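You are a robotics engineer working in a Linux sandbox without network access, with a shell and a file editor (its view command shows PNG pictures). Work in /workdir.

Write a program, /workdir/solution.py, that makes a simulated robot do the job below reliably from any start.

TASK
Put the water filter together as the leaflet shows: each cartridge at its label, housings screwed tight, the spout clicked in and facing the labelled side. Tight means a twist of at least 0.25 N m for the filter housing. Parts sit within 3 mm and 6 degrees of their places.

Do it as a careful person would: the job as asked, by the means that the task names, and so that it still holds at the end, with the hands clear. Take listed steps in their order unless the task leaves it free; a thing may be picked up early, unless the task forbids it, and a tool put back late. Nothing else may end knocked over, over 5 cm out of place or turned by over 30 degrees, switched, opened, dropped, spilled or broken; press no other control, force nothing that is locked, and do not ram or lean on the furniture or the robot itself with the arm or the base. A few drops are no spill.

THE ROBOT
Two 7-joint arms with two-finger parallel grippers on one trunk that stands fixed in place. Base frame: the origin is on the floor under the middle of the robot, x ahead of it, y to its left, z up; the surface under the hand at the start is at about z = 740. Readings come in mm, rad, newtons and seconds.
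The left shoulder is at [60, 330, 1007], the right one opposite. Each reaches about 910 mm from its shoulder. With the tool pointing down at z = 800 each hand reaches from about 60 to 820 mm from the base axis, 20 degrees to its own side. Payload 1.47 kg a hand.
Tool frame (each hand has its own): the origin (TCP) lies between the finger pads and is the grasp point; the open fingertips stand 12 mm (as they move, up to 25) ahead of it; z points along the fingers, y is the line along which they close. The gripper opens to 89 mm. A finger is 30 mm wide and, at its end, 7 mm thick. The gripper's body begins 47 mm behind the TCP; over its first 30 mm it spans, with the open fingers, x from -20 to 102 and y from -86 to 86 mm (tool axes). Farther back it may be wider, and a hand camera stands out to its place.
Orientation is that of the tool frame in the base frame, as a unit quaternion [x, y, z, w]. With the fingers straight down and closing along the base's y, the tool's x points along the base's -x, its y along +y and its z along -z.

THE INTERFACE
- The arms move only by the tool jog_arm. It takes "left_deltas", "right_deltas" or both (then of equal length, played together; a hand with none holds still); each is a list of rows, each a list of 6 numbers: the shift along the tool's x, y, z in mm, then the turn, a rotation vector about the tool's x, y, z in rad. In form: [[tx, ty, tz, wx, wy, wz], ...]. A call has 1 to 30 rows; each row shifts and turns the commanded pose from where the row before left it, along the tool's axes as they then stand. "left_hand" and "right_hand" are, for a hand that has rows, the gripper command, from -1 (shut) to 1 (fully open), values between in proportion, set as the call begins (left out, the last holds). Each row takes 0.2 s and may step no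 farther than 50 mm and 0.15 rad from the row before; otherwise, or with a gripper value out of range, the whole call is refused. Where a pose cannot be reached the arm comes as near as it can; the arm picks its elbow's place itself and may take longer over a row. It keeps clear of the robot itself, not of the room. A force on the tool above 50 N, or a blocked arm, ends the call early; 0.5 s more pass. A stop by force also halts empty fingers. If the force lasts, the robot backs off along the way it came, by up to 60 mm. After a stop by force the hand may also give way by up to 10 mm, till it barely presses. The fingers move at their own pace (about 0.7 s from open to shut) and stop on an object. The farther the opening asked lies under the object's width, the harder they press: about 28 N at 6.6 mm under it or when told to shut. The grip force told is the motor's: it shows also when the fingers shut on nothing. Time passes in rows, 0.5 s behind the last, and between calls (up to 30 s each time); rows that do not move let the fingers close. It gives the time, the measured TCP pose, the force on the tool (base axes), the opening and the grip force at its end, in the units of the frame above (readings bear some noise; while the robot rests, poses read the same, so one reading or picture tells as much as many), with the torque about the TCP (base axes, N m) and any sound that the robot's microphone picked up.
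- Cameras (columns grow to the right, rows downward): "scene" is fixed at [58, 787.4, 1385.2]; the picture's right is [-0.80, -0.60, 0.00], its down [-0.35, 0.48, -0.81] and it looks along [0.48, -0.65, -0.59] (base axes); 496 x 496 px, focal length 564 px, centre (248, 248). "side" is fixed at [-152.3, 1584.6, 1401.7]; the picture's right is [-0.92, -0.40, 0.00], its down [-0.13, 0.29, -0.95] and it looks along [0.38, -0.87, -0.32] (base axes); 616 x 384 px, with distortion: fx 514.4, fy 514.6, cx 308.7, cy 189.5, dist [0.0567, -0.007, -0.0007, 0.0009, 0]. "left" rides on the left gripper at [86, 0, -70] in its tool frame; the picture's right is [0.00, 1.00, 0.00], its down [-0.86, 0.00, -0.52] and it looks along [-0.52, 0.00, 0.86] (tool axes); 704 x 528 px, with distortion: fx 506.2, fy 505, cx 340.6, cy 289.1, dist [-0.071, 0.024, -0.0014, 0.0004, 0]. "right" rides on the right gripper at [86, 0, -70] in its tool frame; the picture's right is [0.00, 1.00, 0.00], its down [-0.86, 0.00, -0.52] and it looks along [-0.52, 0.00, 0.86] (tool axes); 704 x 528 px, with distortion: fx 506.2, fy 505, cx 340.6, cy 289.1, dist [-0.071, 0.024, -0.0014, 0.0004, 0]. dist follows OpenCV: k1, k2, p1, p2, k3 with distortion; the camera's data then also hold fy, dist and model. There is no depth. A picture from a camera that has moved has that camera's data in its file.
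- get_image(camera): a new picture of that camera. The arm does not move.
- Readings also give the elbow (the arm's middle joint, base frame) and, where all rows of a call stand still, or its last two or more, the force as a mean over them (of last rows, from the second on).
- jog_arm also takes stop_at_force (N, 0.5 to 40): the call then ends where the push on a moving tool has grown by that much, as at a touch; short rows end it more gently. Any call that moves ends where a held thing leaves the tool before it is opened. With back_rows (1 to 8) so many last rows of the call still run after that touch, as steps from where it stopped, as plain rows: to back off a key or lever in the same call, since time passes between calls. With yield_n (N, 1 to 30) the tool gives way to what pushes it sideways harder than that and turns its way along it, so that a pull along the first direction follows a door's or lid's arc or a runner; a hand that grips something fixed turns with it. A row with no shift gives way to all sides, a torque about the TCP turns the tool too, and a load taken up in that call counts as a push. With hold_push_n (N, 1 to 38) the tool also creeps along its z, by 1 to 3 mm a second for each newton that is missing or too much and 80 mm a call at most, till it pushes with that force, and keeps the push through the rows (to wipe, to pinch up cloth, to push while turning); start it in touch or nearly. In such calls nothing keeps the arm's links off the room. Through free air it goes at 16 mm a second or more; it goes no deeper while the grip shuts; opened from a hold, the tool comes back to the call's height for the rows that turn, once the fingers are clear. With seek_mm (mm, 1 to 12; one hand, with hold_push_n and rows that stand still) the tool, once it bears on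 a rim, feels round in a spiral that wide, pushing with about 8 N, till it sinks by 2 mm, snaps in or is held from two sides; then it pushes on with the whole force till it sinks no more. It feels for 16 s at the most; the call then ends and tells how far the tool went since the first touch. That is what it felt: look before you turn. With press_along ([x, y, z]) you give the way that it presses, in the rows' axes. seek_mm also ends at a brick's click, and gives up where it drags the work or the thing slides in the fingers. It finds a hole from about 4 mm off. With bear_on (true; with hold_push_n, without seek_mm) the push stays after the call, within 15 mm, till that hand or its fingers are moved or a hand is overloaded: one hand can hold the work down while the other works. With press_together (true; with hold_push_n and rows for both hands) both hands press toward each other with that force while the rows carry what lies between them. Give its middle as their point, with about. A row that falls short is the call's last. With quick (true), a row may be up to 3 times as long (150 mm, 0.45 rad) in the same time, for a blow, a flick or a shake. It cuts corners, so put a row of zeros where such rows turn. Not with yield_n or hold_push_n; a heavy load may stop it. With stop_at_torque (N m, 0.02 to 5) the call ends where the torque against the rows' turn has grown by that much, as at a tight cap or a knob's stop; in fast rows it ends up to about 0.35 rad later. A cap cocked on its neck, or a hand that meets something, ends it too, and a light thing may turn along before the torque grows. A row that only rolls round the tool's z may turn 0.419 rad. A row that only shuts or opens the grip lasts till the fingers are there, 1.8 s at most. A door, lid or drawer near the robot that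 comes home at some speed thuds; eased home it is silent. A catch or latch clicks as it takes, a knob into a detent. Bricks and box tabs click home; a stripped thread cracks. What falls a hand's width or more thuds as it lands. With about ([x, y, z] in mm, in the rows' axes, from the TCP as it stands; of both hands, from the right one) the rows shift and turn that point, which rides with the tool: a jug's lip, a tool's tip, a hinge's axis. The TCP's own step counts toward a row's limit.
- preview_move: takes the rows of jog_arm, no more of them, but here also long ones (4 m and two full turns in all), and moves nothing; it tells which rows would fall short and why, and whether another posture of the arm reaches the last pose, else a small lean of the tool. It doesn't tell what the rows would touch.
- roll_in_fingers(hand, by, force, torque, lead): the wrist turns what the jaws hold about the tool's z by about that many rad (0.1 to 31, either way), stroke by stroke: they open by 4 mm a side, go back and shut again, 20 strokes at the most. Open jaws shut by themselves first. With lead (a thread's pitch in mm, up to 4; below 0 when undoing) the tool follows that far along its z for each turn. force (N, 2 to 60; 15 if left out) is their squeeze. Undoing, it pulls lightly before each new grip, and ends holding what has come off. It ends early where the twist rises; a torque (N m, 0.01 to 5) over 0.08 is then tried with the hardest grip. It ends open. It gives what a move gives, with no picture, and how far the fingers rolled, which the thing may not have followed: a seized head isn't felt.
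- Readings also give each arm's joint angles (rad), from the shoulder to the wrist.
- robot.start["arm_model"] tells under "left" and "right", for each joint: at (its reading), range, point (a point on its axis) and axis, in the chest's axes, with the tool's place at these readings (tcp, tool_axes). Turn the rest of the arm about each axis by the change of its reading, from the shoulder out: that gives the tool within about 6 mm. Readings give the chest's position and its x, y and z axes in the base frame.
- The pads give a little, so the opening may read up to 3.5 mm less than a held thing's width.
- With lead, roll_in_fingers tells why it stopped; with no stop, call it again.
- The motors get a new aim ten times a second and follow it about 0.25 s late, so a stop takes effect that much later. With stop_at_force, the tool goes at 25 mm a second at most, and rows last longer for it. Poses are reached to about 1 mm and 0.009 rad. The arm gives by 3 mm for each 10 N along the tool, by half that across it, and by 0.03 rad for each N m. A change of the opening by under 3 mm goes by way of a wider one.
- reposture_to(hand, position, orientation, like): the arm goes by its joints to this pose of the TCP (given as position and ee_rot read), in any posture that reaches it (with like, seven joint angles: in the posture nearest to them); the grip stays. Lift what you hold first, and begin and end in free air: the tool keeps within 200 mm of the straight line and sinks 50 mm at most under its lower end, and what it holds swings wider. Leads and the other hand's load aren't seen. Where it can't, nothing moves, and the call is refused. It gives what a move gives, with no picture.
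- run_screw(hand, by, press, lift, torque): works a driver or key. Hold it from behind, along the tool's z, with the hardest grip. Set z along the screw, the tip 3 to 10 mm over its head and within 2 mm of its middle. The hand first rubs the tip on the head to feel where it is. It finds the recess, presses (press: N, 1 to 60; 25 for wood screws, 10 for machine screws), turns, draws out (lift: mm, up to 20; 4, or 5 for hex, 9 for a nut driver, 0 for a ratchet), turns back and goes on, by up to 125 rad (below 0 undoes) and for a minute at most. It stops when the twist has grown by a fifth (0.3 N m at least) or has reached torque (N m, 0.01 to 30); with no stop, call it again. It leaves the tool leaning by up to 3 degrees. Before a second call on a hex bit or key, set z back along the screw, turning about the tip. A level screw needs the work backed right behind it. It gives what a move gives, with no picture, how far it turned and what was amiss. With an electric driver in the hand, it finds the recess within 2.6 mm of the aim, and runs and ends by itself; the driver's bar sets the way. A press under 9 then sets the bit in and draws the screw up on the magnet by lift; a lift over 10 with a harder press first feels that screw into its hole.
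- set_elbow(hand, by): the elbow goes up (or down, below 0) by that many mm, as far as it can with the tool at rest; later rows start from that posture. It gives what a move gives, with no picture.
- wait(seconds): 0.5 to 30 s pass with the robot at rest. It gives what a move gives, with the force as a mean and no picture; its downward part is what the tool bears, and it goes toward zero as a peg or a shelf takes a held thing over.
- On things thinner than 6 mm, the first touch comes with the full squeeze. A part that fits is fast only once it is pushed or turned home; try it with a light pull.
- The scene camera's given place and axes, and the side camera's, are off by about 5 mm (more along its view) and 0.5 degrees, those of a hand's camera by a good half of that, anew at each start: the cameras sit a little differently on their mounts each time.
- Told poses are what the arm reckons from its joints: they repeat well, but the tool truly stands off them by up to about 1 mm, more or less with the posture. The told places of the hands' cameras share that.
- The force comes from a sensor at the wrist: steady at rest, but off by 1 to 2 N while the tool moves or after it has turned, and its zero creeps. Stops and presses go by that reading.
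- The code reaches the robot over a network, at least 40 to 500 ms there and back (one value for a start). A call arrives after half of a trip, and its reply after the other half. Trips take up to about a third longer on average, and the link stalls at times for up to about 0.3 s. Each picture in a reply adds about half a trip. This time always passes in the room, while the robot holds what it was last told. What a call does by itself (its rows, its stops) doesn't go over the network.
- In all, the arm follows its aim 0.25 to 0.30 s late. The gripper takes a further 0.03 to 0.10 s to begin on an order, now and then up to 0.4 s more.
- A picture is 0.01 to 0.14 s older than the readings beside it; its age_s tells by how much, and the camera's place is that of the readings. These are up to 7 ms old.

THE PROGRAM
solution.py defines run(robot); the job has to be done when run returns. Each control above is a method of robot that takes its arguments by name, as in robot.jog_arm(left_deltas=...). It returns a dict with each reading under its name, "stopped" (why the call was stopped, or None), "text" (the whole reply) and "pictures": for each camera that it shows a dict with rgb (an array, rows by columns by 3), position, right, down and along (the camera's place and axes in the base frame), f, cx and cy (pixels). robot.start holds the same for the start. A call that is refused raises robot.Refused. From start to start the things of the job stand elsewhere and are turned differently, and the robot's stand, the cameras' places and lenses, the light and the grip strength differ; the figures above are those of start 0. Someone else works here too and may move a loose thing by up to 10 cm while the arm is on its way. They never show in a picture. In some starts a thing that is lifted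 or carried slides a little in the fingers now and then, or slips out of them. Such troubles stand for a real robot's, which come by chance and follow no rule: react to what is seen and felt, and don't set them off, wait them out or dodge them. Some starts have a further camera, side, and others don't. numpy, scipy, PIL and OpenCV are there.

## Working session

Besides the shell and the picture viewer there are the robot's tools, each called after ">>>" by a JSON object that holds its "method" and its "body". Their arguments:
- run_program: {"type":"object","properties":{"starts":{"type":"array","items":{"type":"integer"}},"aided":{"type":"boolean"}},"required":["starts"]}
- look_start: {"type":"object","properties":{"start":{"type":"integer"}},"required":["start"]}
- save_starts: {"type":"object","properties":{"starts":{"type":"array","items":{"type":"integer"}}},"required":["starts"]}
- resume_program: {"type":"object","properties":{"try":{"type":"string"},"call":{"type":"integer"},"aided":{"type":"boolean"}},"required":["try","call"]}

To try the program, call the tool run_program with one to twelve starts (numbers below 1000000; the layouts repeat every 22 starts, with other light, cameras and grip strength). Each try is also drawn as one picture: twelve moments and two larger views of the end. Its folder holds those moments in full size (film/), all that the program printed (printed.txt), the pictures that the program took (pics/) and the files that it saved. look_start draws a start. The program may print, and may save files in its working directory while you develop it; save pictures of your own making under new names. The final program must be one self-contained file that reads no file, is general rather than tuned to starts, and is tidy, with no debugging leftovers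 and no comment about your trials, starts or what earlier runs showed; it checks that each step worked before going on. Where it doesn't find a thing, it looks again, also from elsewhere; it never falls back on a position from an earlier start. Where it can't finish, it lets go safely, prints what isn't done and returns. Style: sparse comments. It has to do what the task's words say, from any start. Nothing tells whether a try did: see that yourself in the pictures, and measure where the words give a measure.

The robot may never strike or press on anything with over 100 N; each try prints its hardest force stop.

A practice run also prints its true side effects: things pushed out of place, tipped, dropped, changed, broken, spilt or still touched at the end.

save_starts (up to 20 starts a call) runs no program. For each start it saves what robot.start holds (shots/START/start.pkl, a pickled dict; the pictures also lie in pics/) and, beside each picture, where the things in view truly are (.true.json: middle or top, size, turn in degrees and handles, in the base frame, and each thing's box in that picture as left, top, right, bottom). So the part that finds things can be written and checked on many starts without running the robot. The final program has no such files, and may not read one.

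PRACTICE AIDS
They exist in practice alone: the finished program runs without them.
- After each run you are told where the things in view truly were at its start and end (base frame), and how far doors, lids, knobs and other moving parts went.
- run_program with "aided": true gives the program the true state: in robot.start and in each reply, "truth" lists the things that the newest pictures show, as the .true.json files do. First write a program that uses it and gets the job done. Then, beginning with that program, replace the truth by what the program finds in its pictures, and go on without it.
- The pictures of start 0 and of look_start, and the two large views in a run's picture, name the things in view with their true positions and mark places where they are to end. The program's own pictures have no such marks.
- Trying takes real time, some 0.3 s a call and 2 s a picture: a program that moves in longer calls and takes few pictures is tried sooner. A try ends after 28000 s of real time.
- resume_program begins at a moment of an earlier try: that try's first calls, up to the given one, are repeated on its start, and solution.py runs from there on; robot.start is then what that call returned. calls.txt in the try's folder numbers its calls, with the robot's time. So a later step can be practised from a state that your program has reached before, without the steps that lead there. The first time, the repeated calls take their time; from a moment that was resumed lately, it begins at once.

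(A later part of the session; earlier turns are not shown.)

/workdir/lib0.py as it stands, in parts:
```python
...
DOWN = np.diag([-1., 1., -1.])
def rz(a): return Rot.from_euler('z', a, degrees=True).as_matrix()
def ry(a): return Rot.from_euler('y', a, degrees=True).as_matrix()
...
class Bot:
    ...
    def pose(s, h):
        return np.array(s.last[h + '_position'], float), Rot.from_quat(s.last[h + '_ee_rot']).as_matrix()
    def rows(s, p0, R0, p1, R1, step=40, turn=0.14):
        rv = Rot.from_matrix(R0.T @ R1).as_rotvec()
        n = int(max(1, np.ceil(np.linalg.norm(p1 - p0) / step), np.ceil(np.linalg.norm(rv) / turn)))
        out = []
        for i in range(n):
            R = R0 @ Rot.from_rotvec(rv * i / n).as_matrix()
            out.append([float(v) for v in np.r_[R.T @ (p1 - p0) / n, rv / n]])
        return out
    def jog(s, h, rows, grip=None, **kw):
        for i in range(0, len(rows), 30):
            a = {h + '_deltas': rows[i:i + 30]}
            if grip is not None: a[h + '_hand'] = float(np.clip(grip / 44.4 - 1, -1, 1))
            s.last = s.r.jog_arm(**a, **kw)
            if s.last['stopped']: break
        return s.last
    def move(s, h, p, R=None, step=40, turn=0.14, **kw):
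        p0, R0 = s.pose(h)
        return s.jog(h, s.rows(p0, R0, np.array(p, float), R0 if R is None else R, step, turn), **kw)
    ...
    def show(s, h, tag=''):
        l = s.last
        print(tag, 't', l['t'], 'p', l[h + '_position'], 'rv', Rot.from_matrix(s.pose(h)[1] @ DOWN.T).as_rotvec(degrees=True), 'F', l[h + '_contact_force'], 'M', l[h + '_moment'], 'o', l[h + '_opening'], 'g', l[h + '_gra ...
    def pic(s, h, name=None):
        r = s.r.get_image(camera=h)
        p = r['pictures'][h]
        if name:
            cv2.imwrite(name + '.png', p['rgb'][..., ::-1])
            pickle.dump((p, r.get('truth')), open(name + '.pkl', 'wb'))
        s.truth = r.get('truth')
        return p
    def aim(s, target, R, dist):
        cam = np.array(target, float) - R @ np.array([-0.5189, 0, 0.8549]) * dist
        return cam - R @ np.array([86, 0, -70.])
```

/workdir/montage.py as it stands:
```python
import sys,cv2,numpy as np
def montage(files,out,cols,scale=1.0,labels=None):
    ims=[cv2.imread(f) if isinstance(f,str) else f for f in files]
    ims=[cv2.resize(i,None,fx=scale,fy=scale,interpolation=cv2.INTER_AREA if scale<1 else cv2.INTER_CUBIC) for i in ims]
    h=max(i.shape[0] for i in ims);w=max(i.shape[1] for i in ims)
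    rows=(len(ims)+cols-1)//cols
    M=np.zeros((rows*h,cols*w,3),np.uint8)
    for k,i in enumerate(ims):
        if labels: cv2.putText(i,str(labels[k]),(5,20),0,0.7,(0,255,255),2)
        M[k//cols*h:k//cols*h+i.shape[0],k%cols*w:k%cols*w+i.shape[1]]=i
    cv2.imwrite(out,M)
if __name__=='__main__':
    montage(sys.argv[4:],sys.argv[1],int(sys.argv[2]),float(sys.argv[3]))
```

>>> {"method": "run_program", "body": {"starts": [0], "aided": true}}

```text
start 0: the program ran to its end; ended at 33 s after 26 calls; force stops 0; side effects: none; picture: runs/003_start0/film.png
truly, at the start (base frame, mm): housing seal middle [718.0, 215.0, 758.0], turned -90.0 degrees; sediment cartridge middle [581.0, 413.0, 800.0], turned -54.0 degrees; cartridge bung middle [735.0, 326.0, 763.0], turned 127.0 degrees; housing seal middle [718.0, 115.0, 758.0], turned -90.0 degrees; carbon cartridge middle [378.0, 422.0, 760.0], turned 89.0 degrees; cartridge bung middle [440.0, 507.0, 755.0], turned -57.0 degrees; housing seal middle [718.0, 15.0, 758.0], turned -90.0 degrees; mineral cartridge middle [538.0, 333.0, 800.0], turned -113.0 degrees; cartridge bung middle [672.0, 412.0, 763.0], turned -19.0 degrees; filter housing middle [380.0, -70.0, 770.0], turned 90.0 degrees; filter housing middle [557.0, -215.0, 820.0], turned -130.0 degrees; filter housing middle [616.0, -103.0, 820.0], turned 83.0 degrees; filter spout middle [710.0, -198.0, 852.0], turned -160.0 degrees; filter base middle [593.0, 115.0, 783.0], turned -90.0 degrees; prep board middle [613.0, 115.0, 757.0], turned -90.0 degrees
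truly, at the end (base frame, mm): housing seal middle [718.0, 215.0, 758.0], turned -90.0 degrees; sediment cartridge middle [581.0, 413.0, 800.0], turned -54.0 degrees; cartridge bung middle [735.0, 326.0, 763.0], turned 127.0 degrees; housing seal middle [718.0, 115.0, 758.0], turned -90.0 degrees; carbon cartridge middle [378.0, 422.0, 760.0], turned 89.0 degrees; cartridge bung middle [440.0, 507.0, 755.0], turned -57.0 degrees; housing seal middle [718.0, 15.0, 758.0], turned -90.0 degrees; mineral cartridge middle [538.0, 333.0, 800.0], turned -113.0 degrees; cartridge bung middle [672.0, 412.0, 763.0], turned -19.0 degrees; filter housing middle [380.0, -70.0, 770.0], turned 90.0 degrees; filter housing middle [557.0, -215.0, 820.0], turned -130.0 degrees; filter housing middle [616.0, -103.0, 820.0], turned 83.0 degrees; filter spout middle [710.0, -198.0, 852.0], turned -160.0 degrees; filter base middle [593.0, 115.0, 783.0], turned -90.0 degrees; prep board middle [613.0, 115.0, 757.0], turned -90.0 degrees; sugar pot middle [405.0, 867.0, 766.0], turned -125.0 degrees
310.0, 96.0, 70.0], 'yaw': -90.0, 'tilt': 0, 'foot_top_z': [748.0, 818.0]}, {'name': 'prep board', 'centre': [613.0, 115.0, 757.0], 'size': [860.0, 320.0, 34.0], 'yaw': -90.0, 'tilt': 0, 'foot_top_z': [740.0, 774.0]}]
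['Refused', 'start']
dict_keys(['stopped', 'text', 't', 'left_position', 'left_ee_rot', 'left_contact_force', 'left_moment', 'left_opening', 'left_grasp_force', 'left_joint angles', 'left_elbow', 'right_position', 'right_ee_rot', 'right_contact_force', 'right_moment', 'right_opening', 'right_grasp_force', 'right_joint angles', 'right_elbow', "left joints allow a turn about the tool's z of", 'chest position', 'chest axes', 'truth', 'pictures'])
t: 1.5
left_position: [559.9, 200.5, 1059.9]
left_ee_rot: [0.0, 0.966, 0.001, 0.257]
left_contact_force: [-0.7, 0.4, 0.6]
left_moment: [-0.02, -0.06, -0.06]
left_opening: 88.8
left_grasp_force: 0.1
left_joint angles: [0.829, -0.25, -0.492, 2.187, -0.429, 0.716, -2.56]
left_elbow: [59.7, 367.0, 1302.2]
right_position: [430.3, -169.7, 1067.7]
right_ee_rot: [-0.001, 1.0, 0.001, 0.0]
right_contact_force: [0.1, 0.2, -0.3]
right_moment: [-0.04, 0.0, 0.0]
right_opening: 88.8
right_grasp_force: 0.1
right_joint angles: [1.44, -0.424, -0.84, 2.009, -0.314, 1.431, -2.452]
right_elbow: [87.1, -423.1, 1288.1]
left joints allow a turn about the tool's z of: [0.524, -5.76]
chest position: [0.1, 0.1, 1007.0]
chest axes: [[1.0, 0.0, 0.0], [0.0, 1.0, 0.0], [0.0, 0.0, 1.0]]
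dict_keys([])
dict_keys(['stopped', 'text', 'taken', 'truth', 'pictures'])
taken
 t 3.4 p [681.1, 219.9, 1021.1] rv [  0.   -29.91   0.  ] F [-0.3, 0.3, 1.1] M [-0.01, 0.04, -0.06] o 88.8 g 0.0 stop None {}
 t 5.2 p [679.7, 29.8, 1020.3] rv [ -0.12 -30.27   0.23] F [-0.4, 0.4, 0.7] M [0.0, -0.02, -0.06] o 88.8 g 0.0 stop None {}
 t 8.8 p [447.1, 115.3, 894.9] rv [ -0.23 -34.8   -0.35] F [-0.4, 0.2, 1.1] M [0.02, 0.04, -0.05] o 88.8 g 0.1 stop None {}
 t 11.2 p [520.7, 25.7, 862.6] rv [  0.12 -35.02  -0.12] F [-0.9, -0.1, 1.0] M [0.05, -0.03, -0.03] o 88.8 g 0.0 stop None {}
 t 17.6 p [699.0, 214.3, 818.9] rv [0.   0.11 0.11] F [-0.1, -0.2, 0.0] M [0.02, -0.01, 0.0] o 88.8 g 0.0 stop None {}
 t 25.7 p [439.9, 507.7, 800.4] rv [0.   0.11 0.11] F [0.0, -0.2, 0.1] M [0.03, 0.0, 0.0] o 88.8 g 0.0 stop None {}
 t 29.2 p [619.7, -198.0, 1050.0] rv [ -0.11 -14.82   0.  ] F [-0.3, 0.2, 0.5] M [-0.04, -0.04, -0.02] o 88.8 g 0.0 stop None {}
 t 33.0 p [339.7, -69.6, 880.6] rv [ 0.11  0.   -0.34] F [-0.1, 0.0, -0.3] M [0.02, -0.02, 0.01] o 88.8 g 0.2 stop None {}
```

```bash
cd /workdir; ls runs/003_start0 runs/003_start0/*/ | tr '\n' ' '; head -5 runs/003_start0/calls.txt | cut -c1-300; cd runs/003_start0; python3 ../../montage.py ../../tmp/m.png 2 1.3 leaf1.png leaf2.png leaf3.png base1.png;  python3 ../../montage.py ../../tmp/m2.png 3 0.9 base2.png seal.png bung.png spout.png hous.png
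```

```text
runs/003_start0: base1.pkl base1.png base2.pkl base2.png bung.pkl bung.png calls.txt film film.png hous.pkl hous.png leaf1.pkl leaf1.png leaf2.pkl leaf2.png leaf3.pkl leaf3.png pics printed.txt seal.pkl seal.png solution.py spout.pkl spout.png  runs/003_start0/film/: 00_0s.png 01_5s.png 02_5s.png 03_11s.png 04_11s.png 05_18s.png 06_18s.png 07_23s.png 08_23s.png 09_29s.png 10_29s.png 11_33s.png  runs/003_start0/pics/: 000_left.json 000_left.png 000_right.json 000_right.png 000_scene.json 000_scene.png 000_side.json 000_side.png 002_left.json 002_left.png 003_left.json 003_left.png 005_left.json 005_left.png 008_left.json 008_left.png 011_left.json 011_left.png 014_left.json 014_left.png 019_left.json 019_left.png 024_left.json 024_left.png 028_right.json 028_right.png 031_right.json 031_right.png 1 1.5 s jog_arm
2 1.6 s get_image
3 1.8 s get_image
4 3.4 s jog_arm
5 3.5 s get_image
```

View /workdir/tmp/m.png

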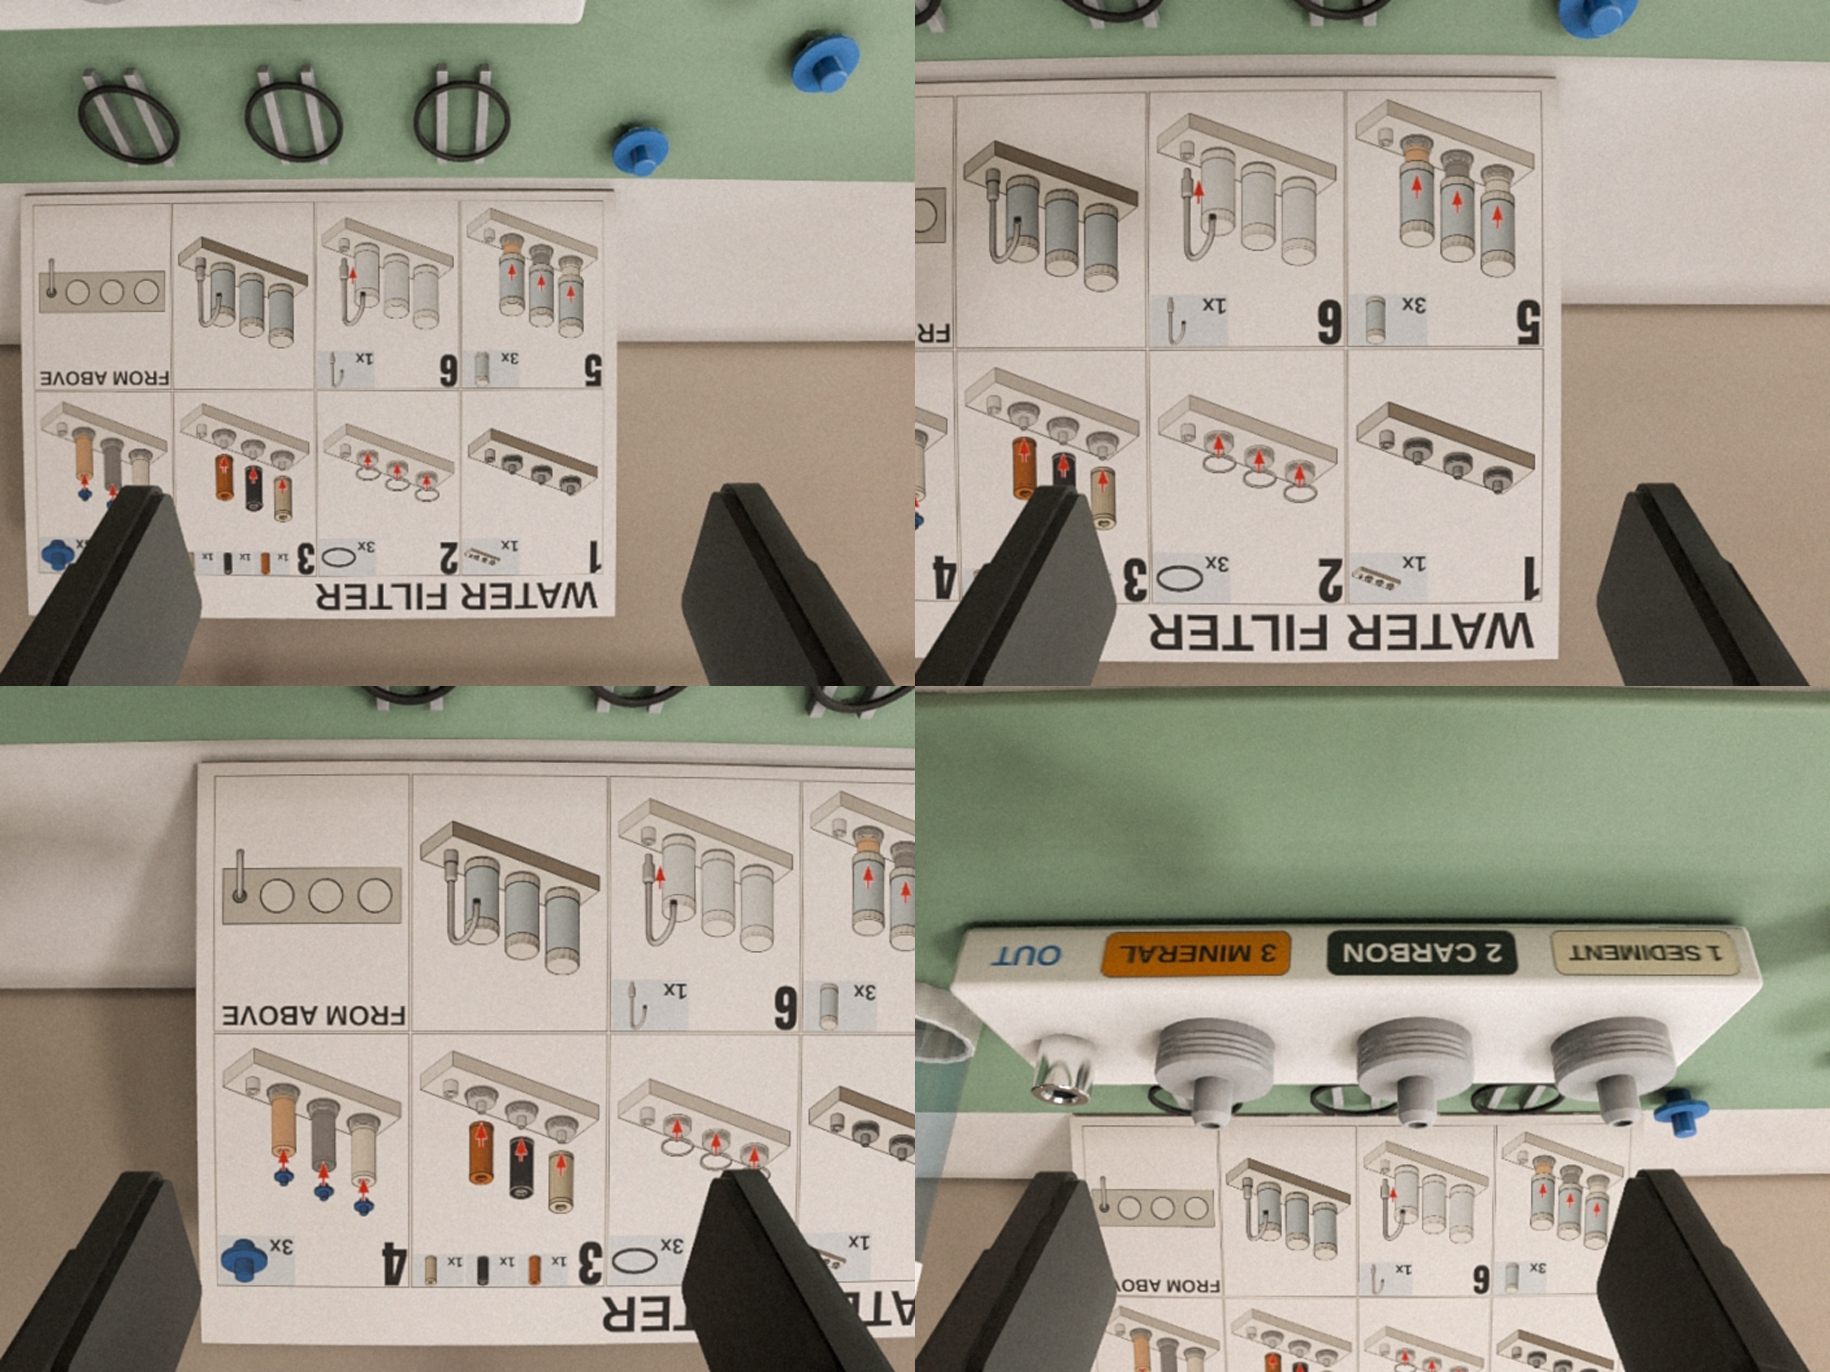

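View /workdir/tmp/m2.png

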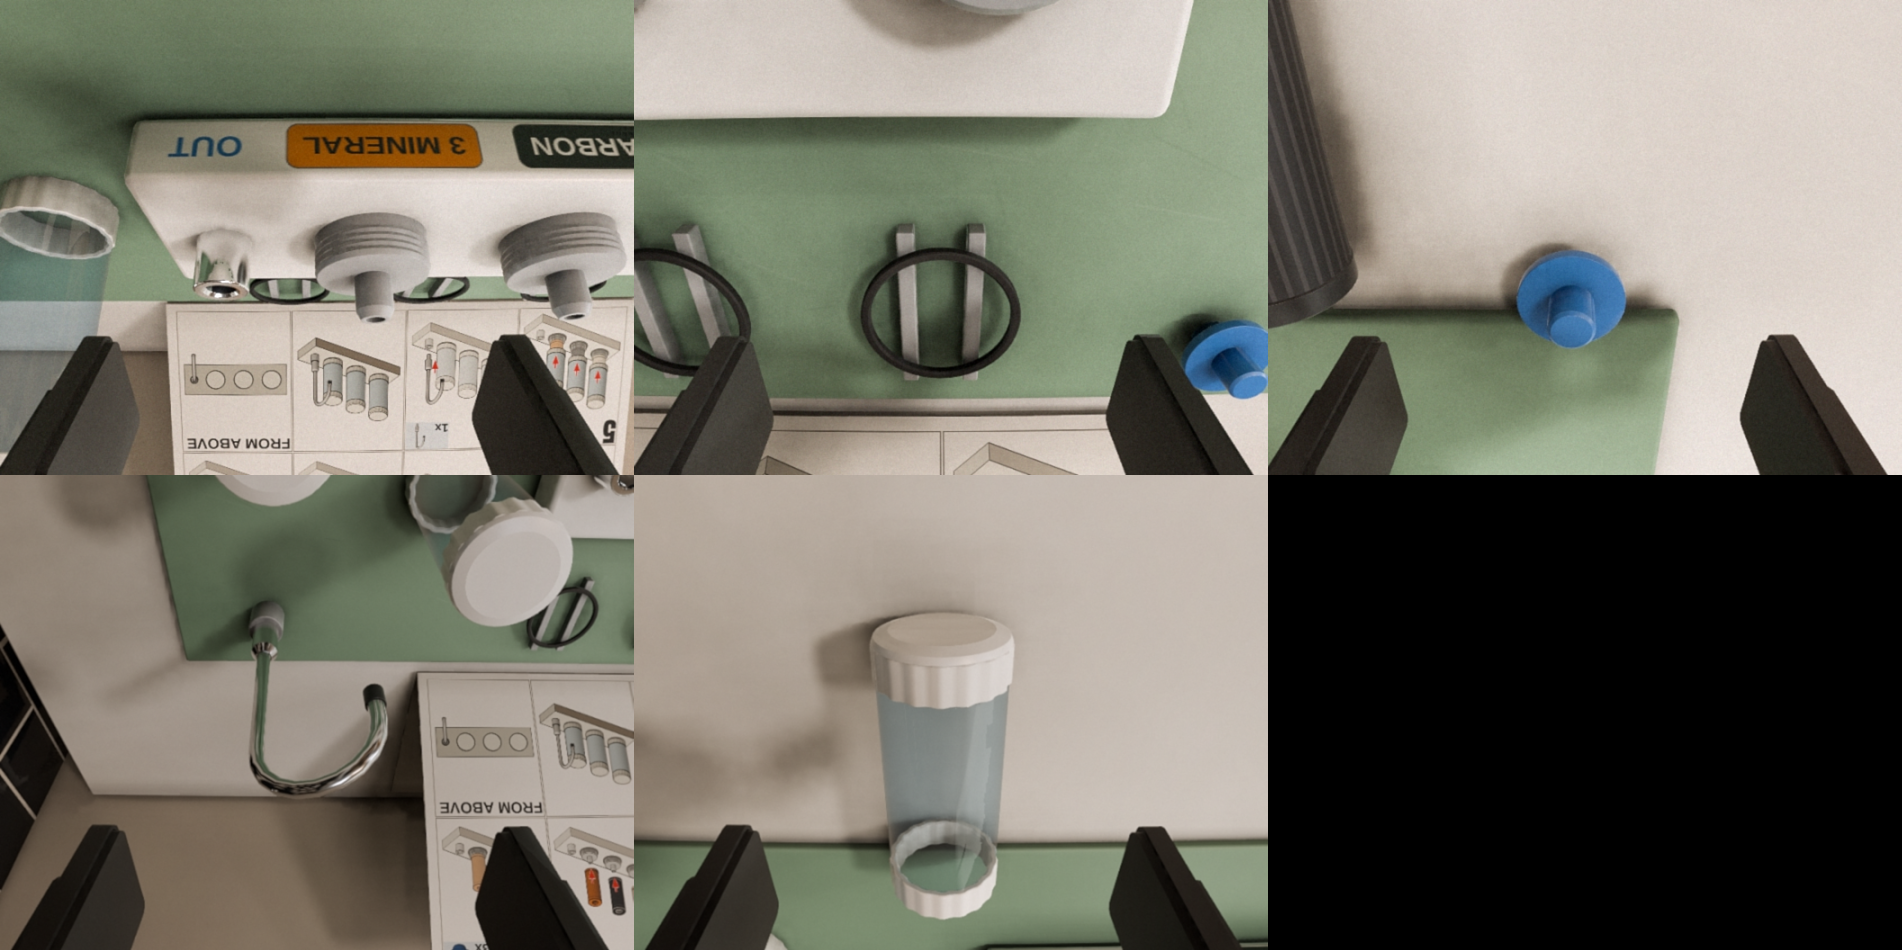

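```bash
cd /workdir; cat > e2.py <<'E'
def run(robot):
    b = Bot(robot)
    T = robot.start['truth']
    def get(n): return [t for t in T if t['name'] == n]
    base = np.array(get('filter base')[0]['centre'])
    k = [0]
    def view(h, tgt, yaw, tilt, d, name, up=True):
        R = rz(yaw) @ ry(-tilt) @ DOWN
        p = b.aim(tgt, R, d)
        p0, R0 = b.pose(h)
        if up:
            if p0[2] < 990: b.move(h, [p0[0], p0[1], 1000])
            b.move(h, [p[0], p[1], max(1000, p[2])], R)
        p0, R0 = b.pose(h)
        b.jog(h, b.rows(p0, R0, p, R) + [[0] * 6] * 2)
        b.show(h, name)
        r = robot.get_image(camera=h); pic = r['pictures'][h]
        nm = 'v%02d_%s' % (k[0], name); k[0] += 1
        cv2.imwrite(nm + '.png', pic['rgb'][..., ::-1])
        pickle.dump(dict(pic=pic, hand=h, pose=b.pose(h), truth=r['truth']), open(nm + '.pkl', 'wb'))
    leaf = np.array([800, base[1], 780])
    for yaw, tilt, d in [(0, 0, 380), (0, 30, 400), (60, 0, 380), (100, -15, 380)]:
        view('left', leaf - [60, 0, 0], yaw, tilt, d, 'cal')
    view('left', [680, base[1], 760], 170, -25, 380, 'cal')
    view('left', base, 90, -10, 300, 'cal')
    view('left', base, 0, -30, 300, 'base')
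    view('left', base + [0, -90, 0], 0, -30, 190, 'base')
    view('left', base + [0, 70, 0], 0, -30, 190, 'base', False)
    view('left', base + [0, -60, 10], 0, 42, 200, 'base')
    for t in get('cartridge bung'):
        if t['tilt'] > 20:
            view('left', t['centre'], 0, -30, 220, 'bung')
            view('left', t['centre'], 0, 15, 200, 'bung')
            view('left', t['centre'], 90, -30, 220, 'bung')
    t = [t for t in get('cartridge bung') if t['tilt'] < 20]
    t = max(t, key=lambda t: t['centre'][1])
    view('left', np.array(t['centre']) + [0, 0, 40], 0, 45, 200, 'bungside')
    for n in ['mineral', 'sediment', 'carbon']:
        c = np.array(get(n + ' cartridge')[0]['centre'])
        view('left', c + [0, 0, 40], 0, 0, 190, n)
    view('left', c + [0, 0, 52], 0, -31, 160, n)
    b.move('left', b.pose('left')[0] + [0, 0, 80]); b.move('left', [400, 350, 1050], DOWN)
    for yaw, tilt, d in [(0, 0, 380), (0, 30, 400), (-60, 0, 380), (-100, -15, 380)]:
        view('right', leaf - [60, 0, 0], yaw, tilt, d, 'cal')
    view('right', [680, base[1], 760], -170, -25, 380, 'cal')
    view('right', base, -90, -10, 300, 'cal')
    sp = np.array(get('filter spout')[0]['centre'])
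    view('right', sp + [0, 30, 0], -20, 25, 330, 'spout')
    view('right', sp + [0, 30, 30], 0, -20, 260, 'spout')
    view('right', sp + [0, 30, 30], -70, 0, 260, 'spout')
    for t in get('filter housing'):
        c = np.array(t['centre'])
        if t['tilt'] > 20:
            view('right', c, -90, -30, 220, 'hlying'); view('right', c, 0, 0, 240, 'hlying'); view('right', c, -90, 0, 240, 'hlying');view('right', c, -170, 10, 260, 'hlying');view('right', c, -90, 0, 340, 'hlying')
        else:
            view('right', c + [0, 0, 30], 0, 10, 230, 'hous')
E
cat lib0.py e2.py > solution.py
```

```text
(no output)
```

>>> {"method": "run_program", "body": {"starts": [14], "aided": true}}

```text
start 14: the program ran to its end; ended at 156 s after 121 calls; force stops 0; side effects: none; picture: runs/004_start14/film.png
truly, at the start (base frame, mm): housing seal middle [718.0, 165.0, 758.0], turned -90.0 degrees; sediment cartridge middle [536.0, 337.0, 800.0], turned -38.0 degrees; cartridge bung middle [475.0, 541.0, 755.0], turned 66.0 degrees; housing seal middle [718.0, 65.0, 758.0], turned -90.0 degrees; carbon cartridge middle [682.0, 363.0, 800.0], turned 144.0 degrees; cartridge bung middle [696.0, 233.0, 763.0], turned 102.0 degrees; housing seal middle [718.0, -35.0, 758.0], turned -90.0 degrees; mineral cartridge middle [399.0, 334.0, 792.0], turned -136.0 degrees; cartridge bung middle [410.0, 413.0, 754.0], turned -168.0 degrees; filter housing middle [372.0, -215.0, 769.0], turned 89.0 degrees; filter housing middle [514.0, -323.0, 820.0], turned -10.0 degrees; filter housing middle [668.0, -145.0, 820.0], turned -178.0 degrees; filter spout middle [710.0, -248.0, 852.0], turned -160.0 degrees; filter base middle [593.0, 65.0, 783.0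], turned -90.0 degrees
truly, at the end (base frame, mm): housing seal middle [718.0, 165.0, 758.0], turned -90.0 degrees; sediment cartridge middle [536.0, 337.0, 800.0], turned -38.0 degrees; cartridge bung middle [475.0, 541.0, 755.0], turned 66.0 degrees; housing seal middle [718.0, 65.0, 758.0], turned -90.0 degrees; carbon cartridge middle [682.0, 363.0, 800.0], turned 144.0 degrees; cartridge bung middle [696.0, 233.0, 763.0], turned 102.0 degrees; housing seal middle [718.0, -35.0, 758.0], turned -90.0 degrees; mineral cartridge middle [399.0, 334.0, 792.0], turned -136.0 degrees; cartridge bung middle [410.0, 413.0, 754.0], turned -168.0 degrees; filter housing middle [372.0, -215.0, 769.0], turned 89.0 degrees; filter housing middle [514.0, -323.0, 820.0], turned -10.0 degrees; filter housing middle [668.0, -145.0, 820.0], turned -178.0 degrees; filter spout middle [710.0, -248.0, 852.0], turned -160.0 degrees; filter base middle [593.0, 65.0, 783.0], turned -90.0 degrees; prep board middle [613.0, 65.0, 757.0], turned -90.0 degrees; leaflet middle [883.0, 65.0, 873.0], turned -90.0 degrees
 g 0.0 stop None {}
sediment t 72.3 p [523.4, 337.2, 932.3] rv [ 0.   -0.34 -0.11] F [0.4, 0.2, 0.1] M [-0.03, 0.04, 0.01] o 88.8 g 0.0 stop None {}
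carbon t 76.7 p [669.1, 362.1, 932.0] rv [-0.23  0.   -0.34] F [0.5, 0.0, 0.2] M [0.0, 0.05, 0.01] o 88.8 g 0.0 stop None {}
carbon t 80.1 p [686.6, 363.1, 996.2] rv [-0.11 10.91  0.23] F [0.6, 0.2, -0.1] M [-0.03, 0.09, 0.01] o 88.8 g 0.1 stop None {}
cal t 87.4 p [605.7, 45.1, 1039.3] rv [ 0.23 -0.11 -0.23] F [-0.1, -0.5, -0.1] M [0.06, -0.02, 0.0] o 88.8 g 0.1 stop None {}
cal t 91.1 p [499.8, 64.8, 954.6] rv [ -0.12 -30.02   0.23] F [-1.7, 1.0, -1.3] M [-0.13, -0.31, -0.08] o 88.8 g 0.0 stop None {}
cal t 95.2 p [605.3, 119.8, 1020.7] rv [  0.23 -13.88 -34.77] F [-0.4, 1.6, 0.6] M [-0.23, -0.05, -0.04] o 88.8 g 0.0 stop None {}
cal t 97.1 p [606.1, 118.3, 1020.0] rv [  0.47 -13.3  -35.58] F [-0.3, 1.5, 0.9] M [-0.22, -0.03, -0.04] o 88.8 g 0.1 stop None {}
cal t 102.6 p [673.9, 64.2, 1037.3] rv [  37.06    3.25 -166.01] F [1.5, 2.0, 3.5] M [-0.29, 0.38, -0.08] o 88.8 g 0.1 stop None {}
cal t 106.9 p [592.7, 102.2, 977.9] rv [  7.39   7.9  -89.84] F [1.3, 1.5, 2.8] M [-0.28, 0.17, 0.06] o 88.8 g 0.1 stop None {}
spout t 112.0 p [553.4, -161.0, 1007.6] rv [ -4.18 -24.62 -19.86] F [-1.2, 1.5, -0.2] M [-0.21, -0.18, -0.07] o 88.8 g 0.0 stop None {}
spout t 115.3 p [672.1, -203.1, 1032.3] rv [-1.49  8.03 -5.51] F [-0.1, -0.5, 0.7] M [0.07, -0.03, -0.01] o 88.8 g 0.0 stop None {}
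spout t 119.2 p [693.0, -172.2, 1034.5] rv [  0.     0.24 -70.05] F [0.5, 1.5, 2.3] M [-0.22, 0.05, 0.03] o 88.8 g 0.0 stop None {}
hlying t 123.6 p [372.5, -249.7, 885.8] rv [ 23.23  23.49 -87.53] F [1.5, -0.1, 3.2] M [-0.23, 0.17, 0.15] o 88.8 g 0.0 stop None {}
hlying t 129.7 p [333.2, -215.3, 904.7] rv [0.11 0.23 0.  ] F [-0.6, -0.3, 0.4] M [0.04, -0.09, 0.01] o 88.8 g 0.0 stop None {}
hlying t 135.9 p [372.2, -176.0, 904.4] rv [ -0.     0.13 -90.  ] F [1.0, 1.8, 2.2] M [-0.26, 0.12, 0.03] o 88.8 g 0.1 stop None {}
hlying t 141.8 p [445.4, -201.9, 910.0] rv [ -14.48   -1.36 -169.05] F [1.4, 3.2, 3.8] M [-0.43, 0.08, 0.1] o 88.8 g 0.1 stop None {}
hlying t 147.1 p [371.8, -124.2, 990.2] rv [ -0.13   0.13 -90.32] F [1.0, 2.1, 2.8] M [-0.31, 0.12, 0.03] o 88.8 g 0.1 stop None {}
hous t 151.6 p [459.1, -322.6, 968.0] rv [ 0.   -9.76 -0.34] F [-1.1, 0.4, -0.3] M [-0.06, -0.17, -0.01] o 88.8 g 0.0 stop None {}
hous t 155.8 p [612.7, -144.9, 969.1] rv [ 0.11 -9.98  0.11] F [-1.2, 0.4, -0.8] M [-0.07, -0.2, -0.02] o 88.8 g 0.2 stop None {}
```

```bash
cd /workdir; cd runs/004_start14; ls v*.png | tr '\n' ' '; python3 -c "
import sys,glob; sys.path.insert(0,'/workdir')
from montage import *
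f=sorted(glob.glob('v*.png'))
g=[x for x in f if 'cal' not in x]
montage(g[:12],'/workdir/tmp/m.png',4,0.7,g[:12]); montage(g[12:],'/workdir/tmp/m2.png',4,0.7,g[12:])
"
```

```text
v00_cal.png v01_cal.png v02_cal.png v03_cal.png v04_cal.png v05_cal.png v06_base.png v07_base.png v08_base.png v09_base.png v10_bung.png v11_bung.png v12_bung.png v13_bungside.png v14_mineral.png v15_sediment.png v16_carbon.png v17_carbon.png v18_cal.png v19_cal.png v20_cal.png v21_cal.png v22_cal.png v23_cal.png v24_spout.png v25_spout.png v26_spout.png v27_hlying.png v28_hlying.png v29_hlying.png v30_hlying.png v31_hlying.png v32_hous.png v33_hous.png 
```

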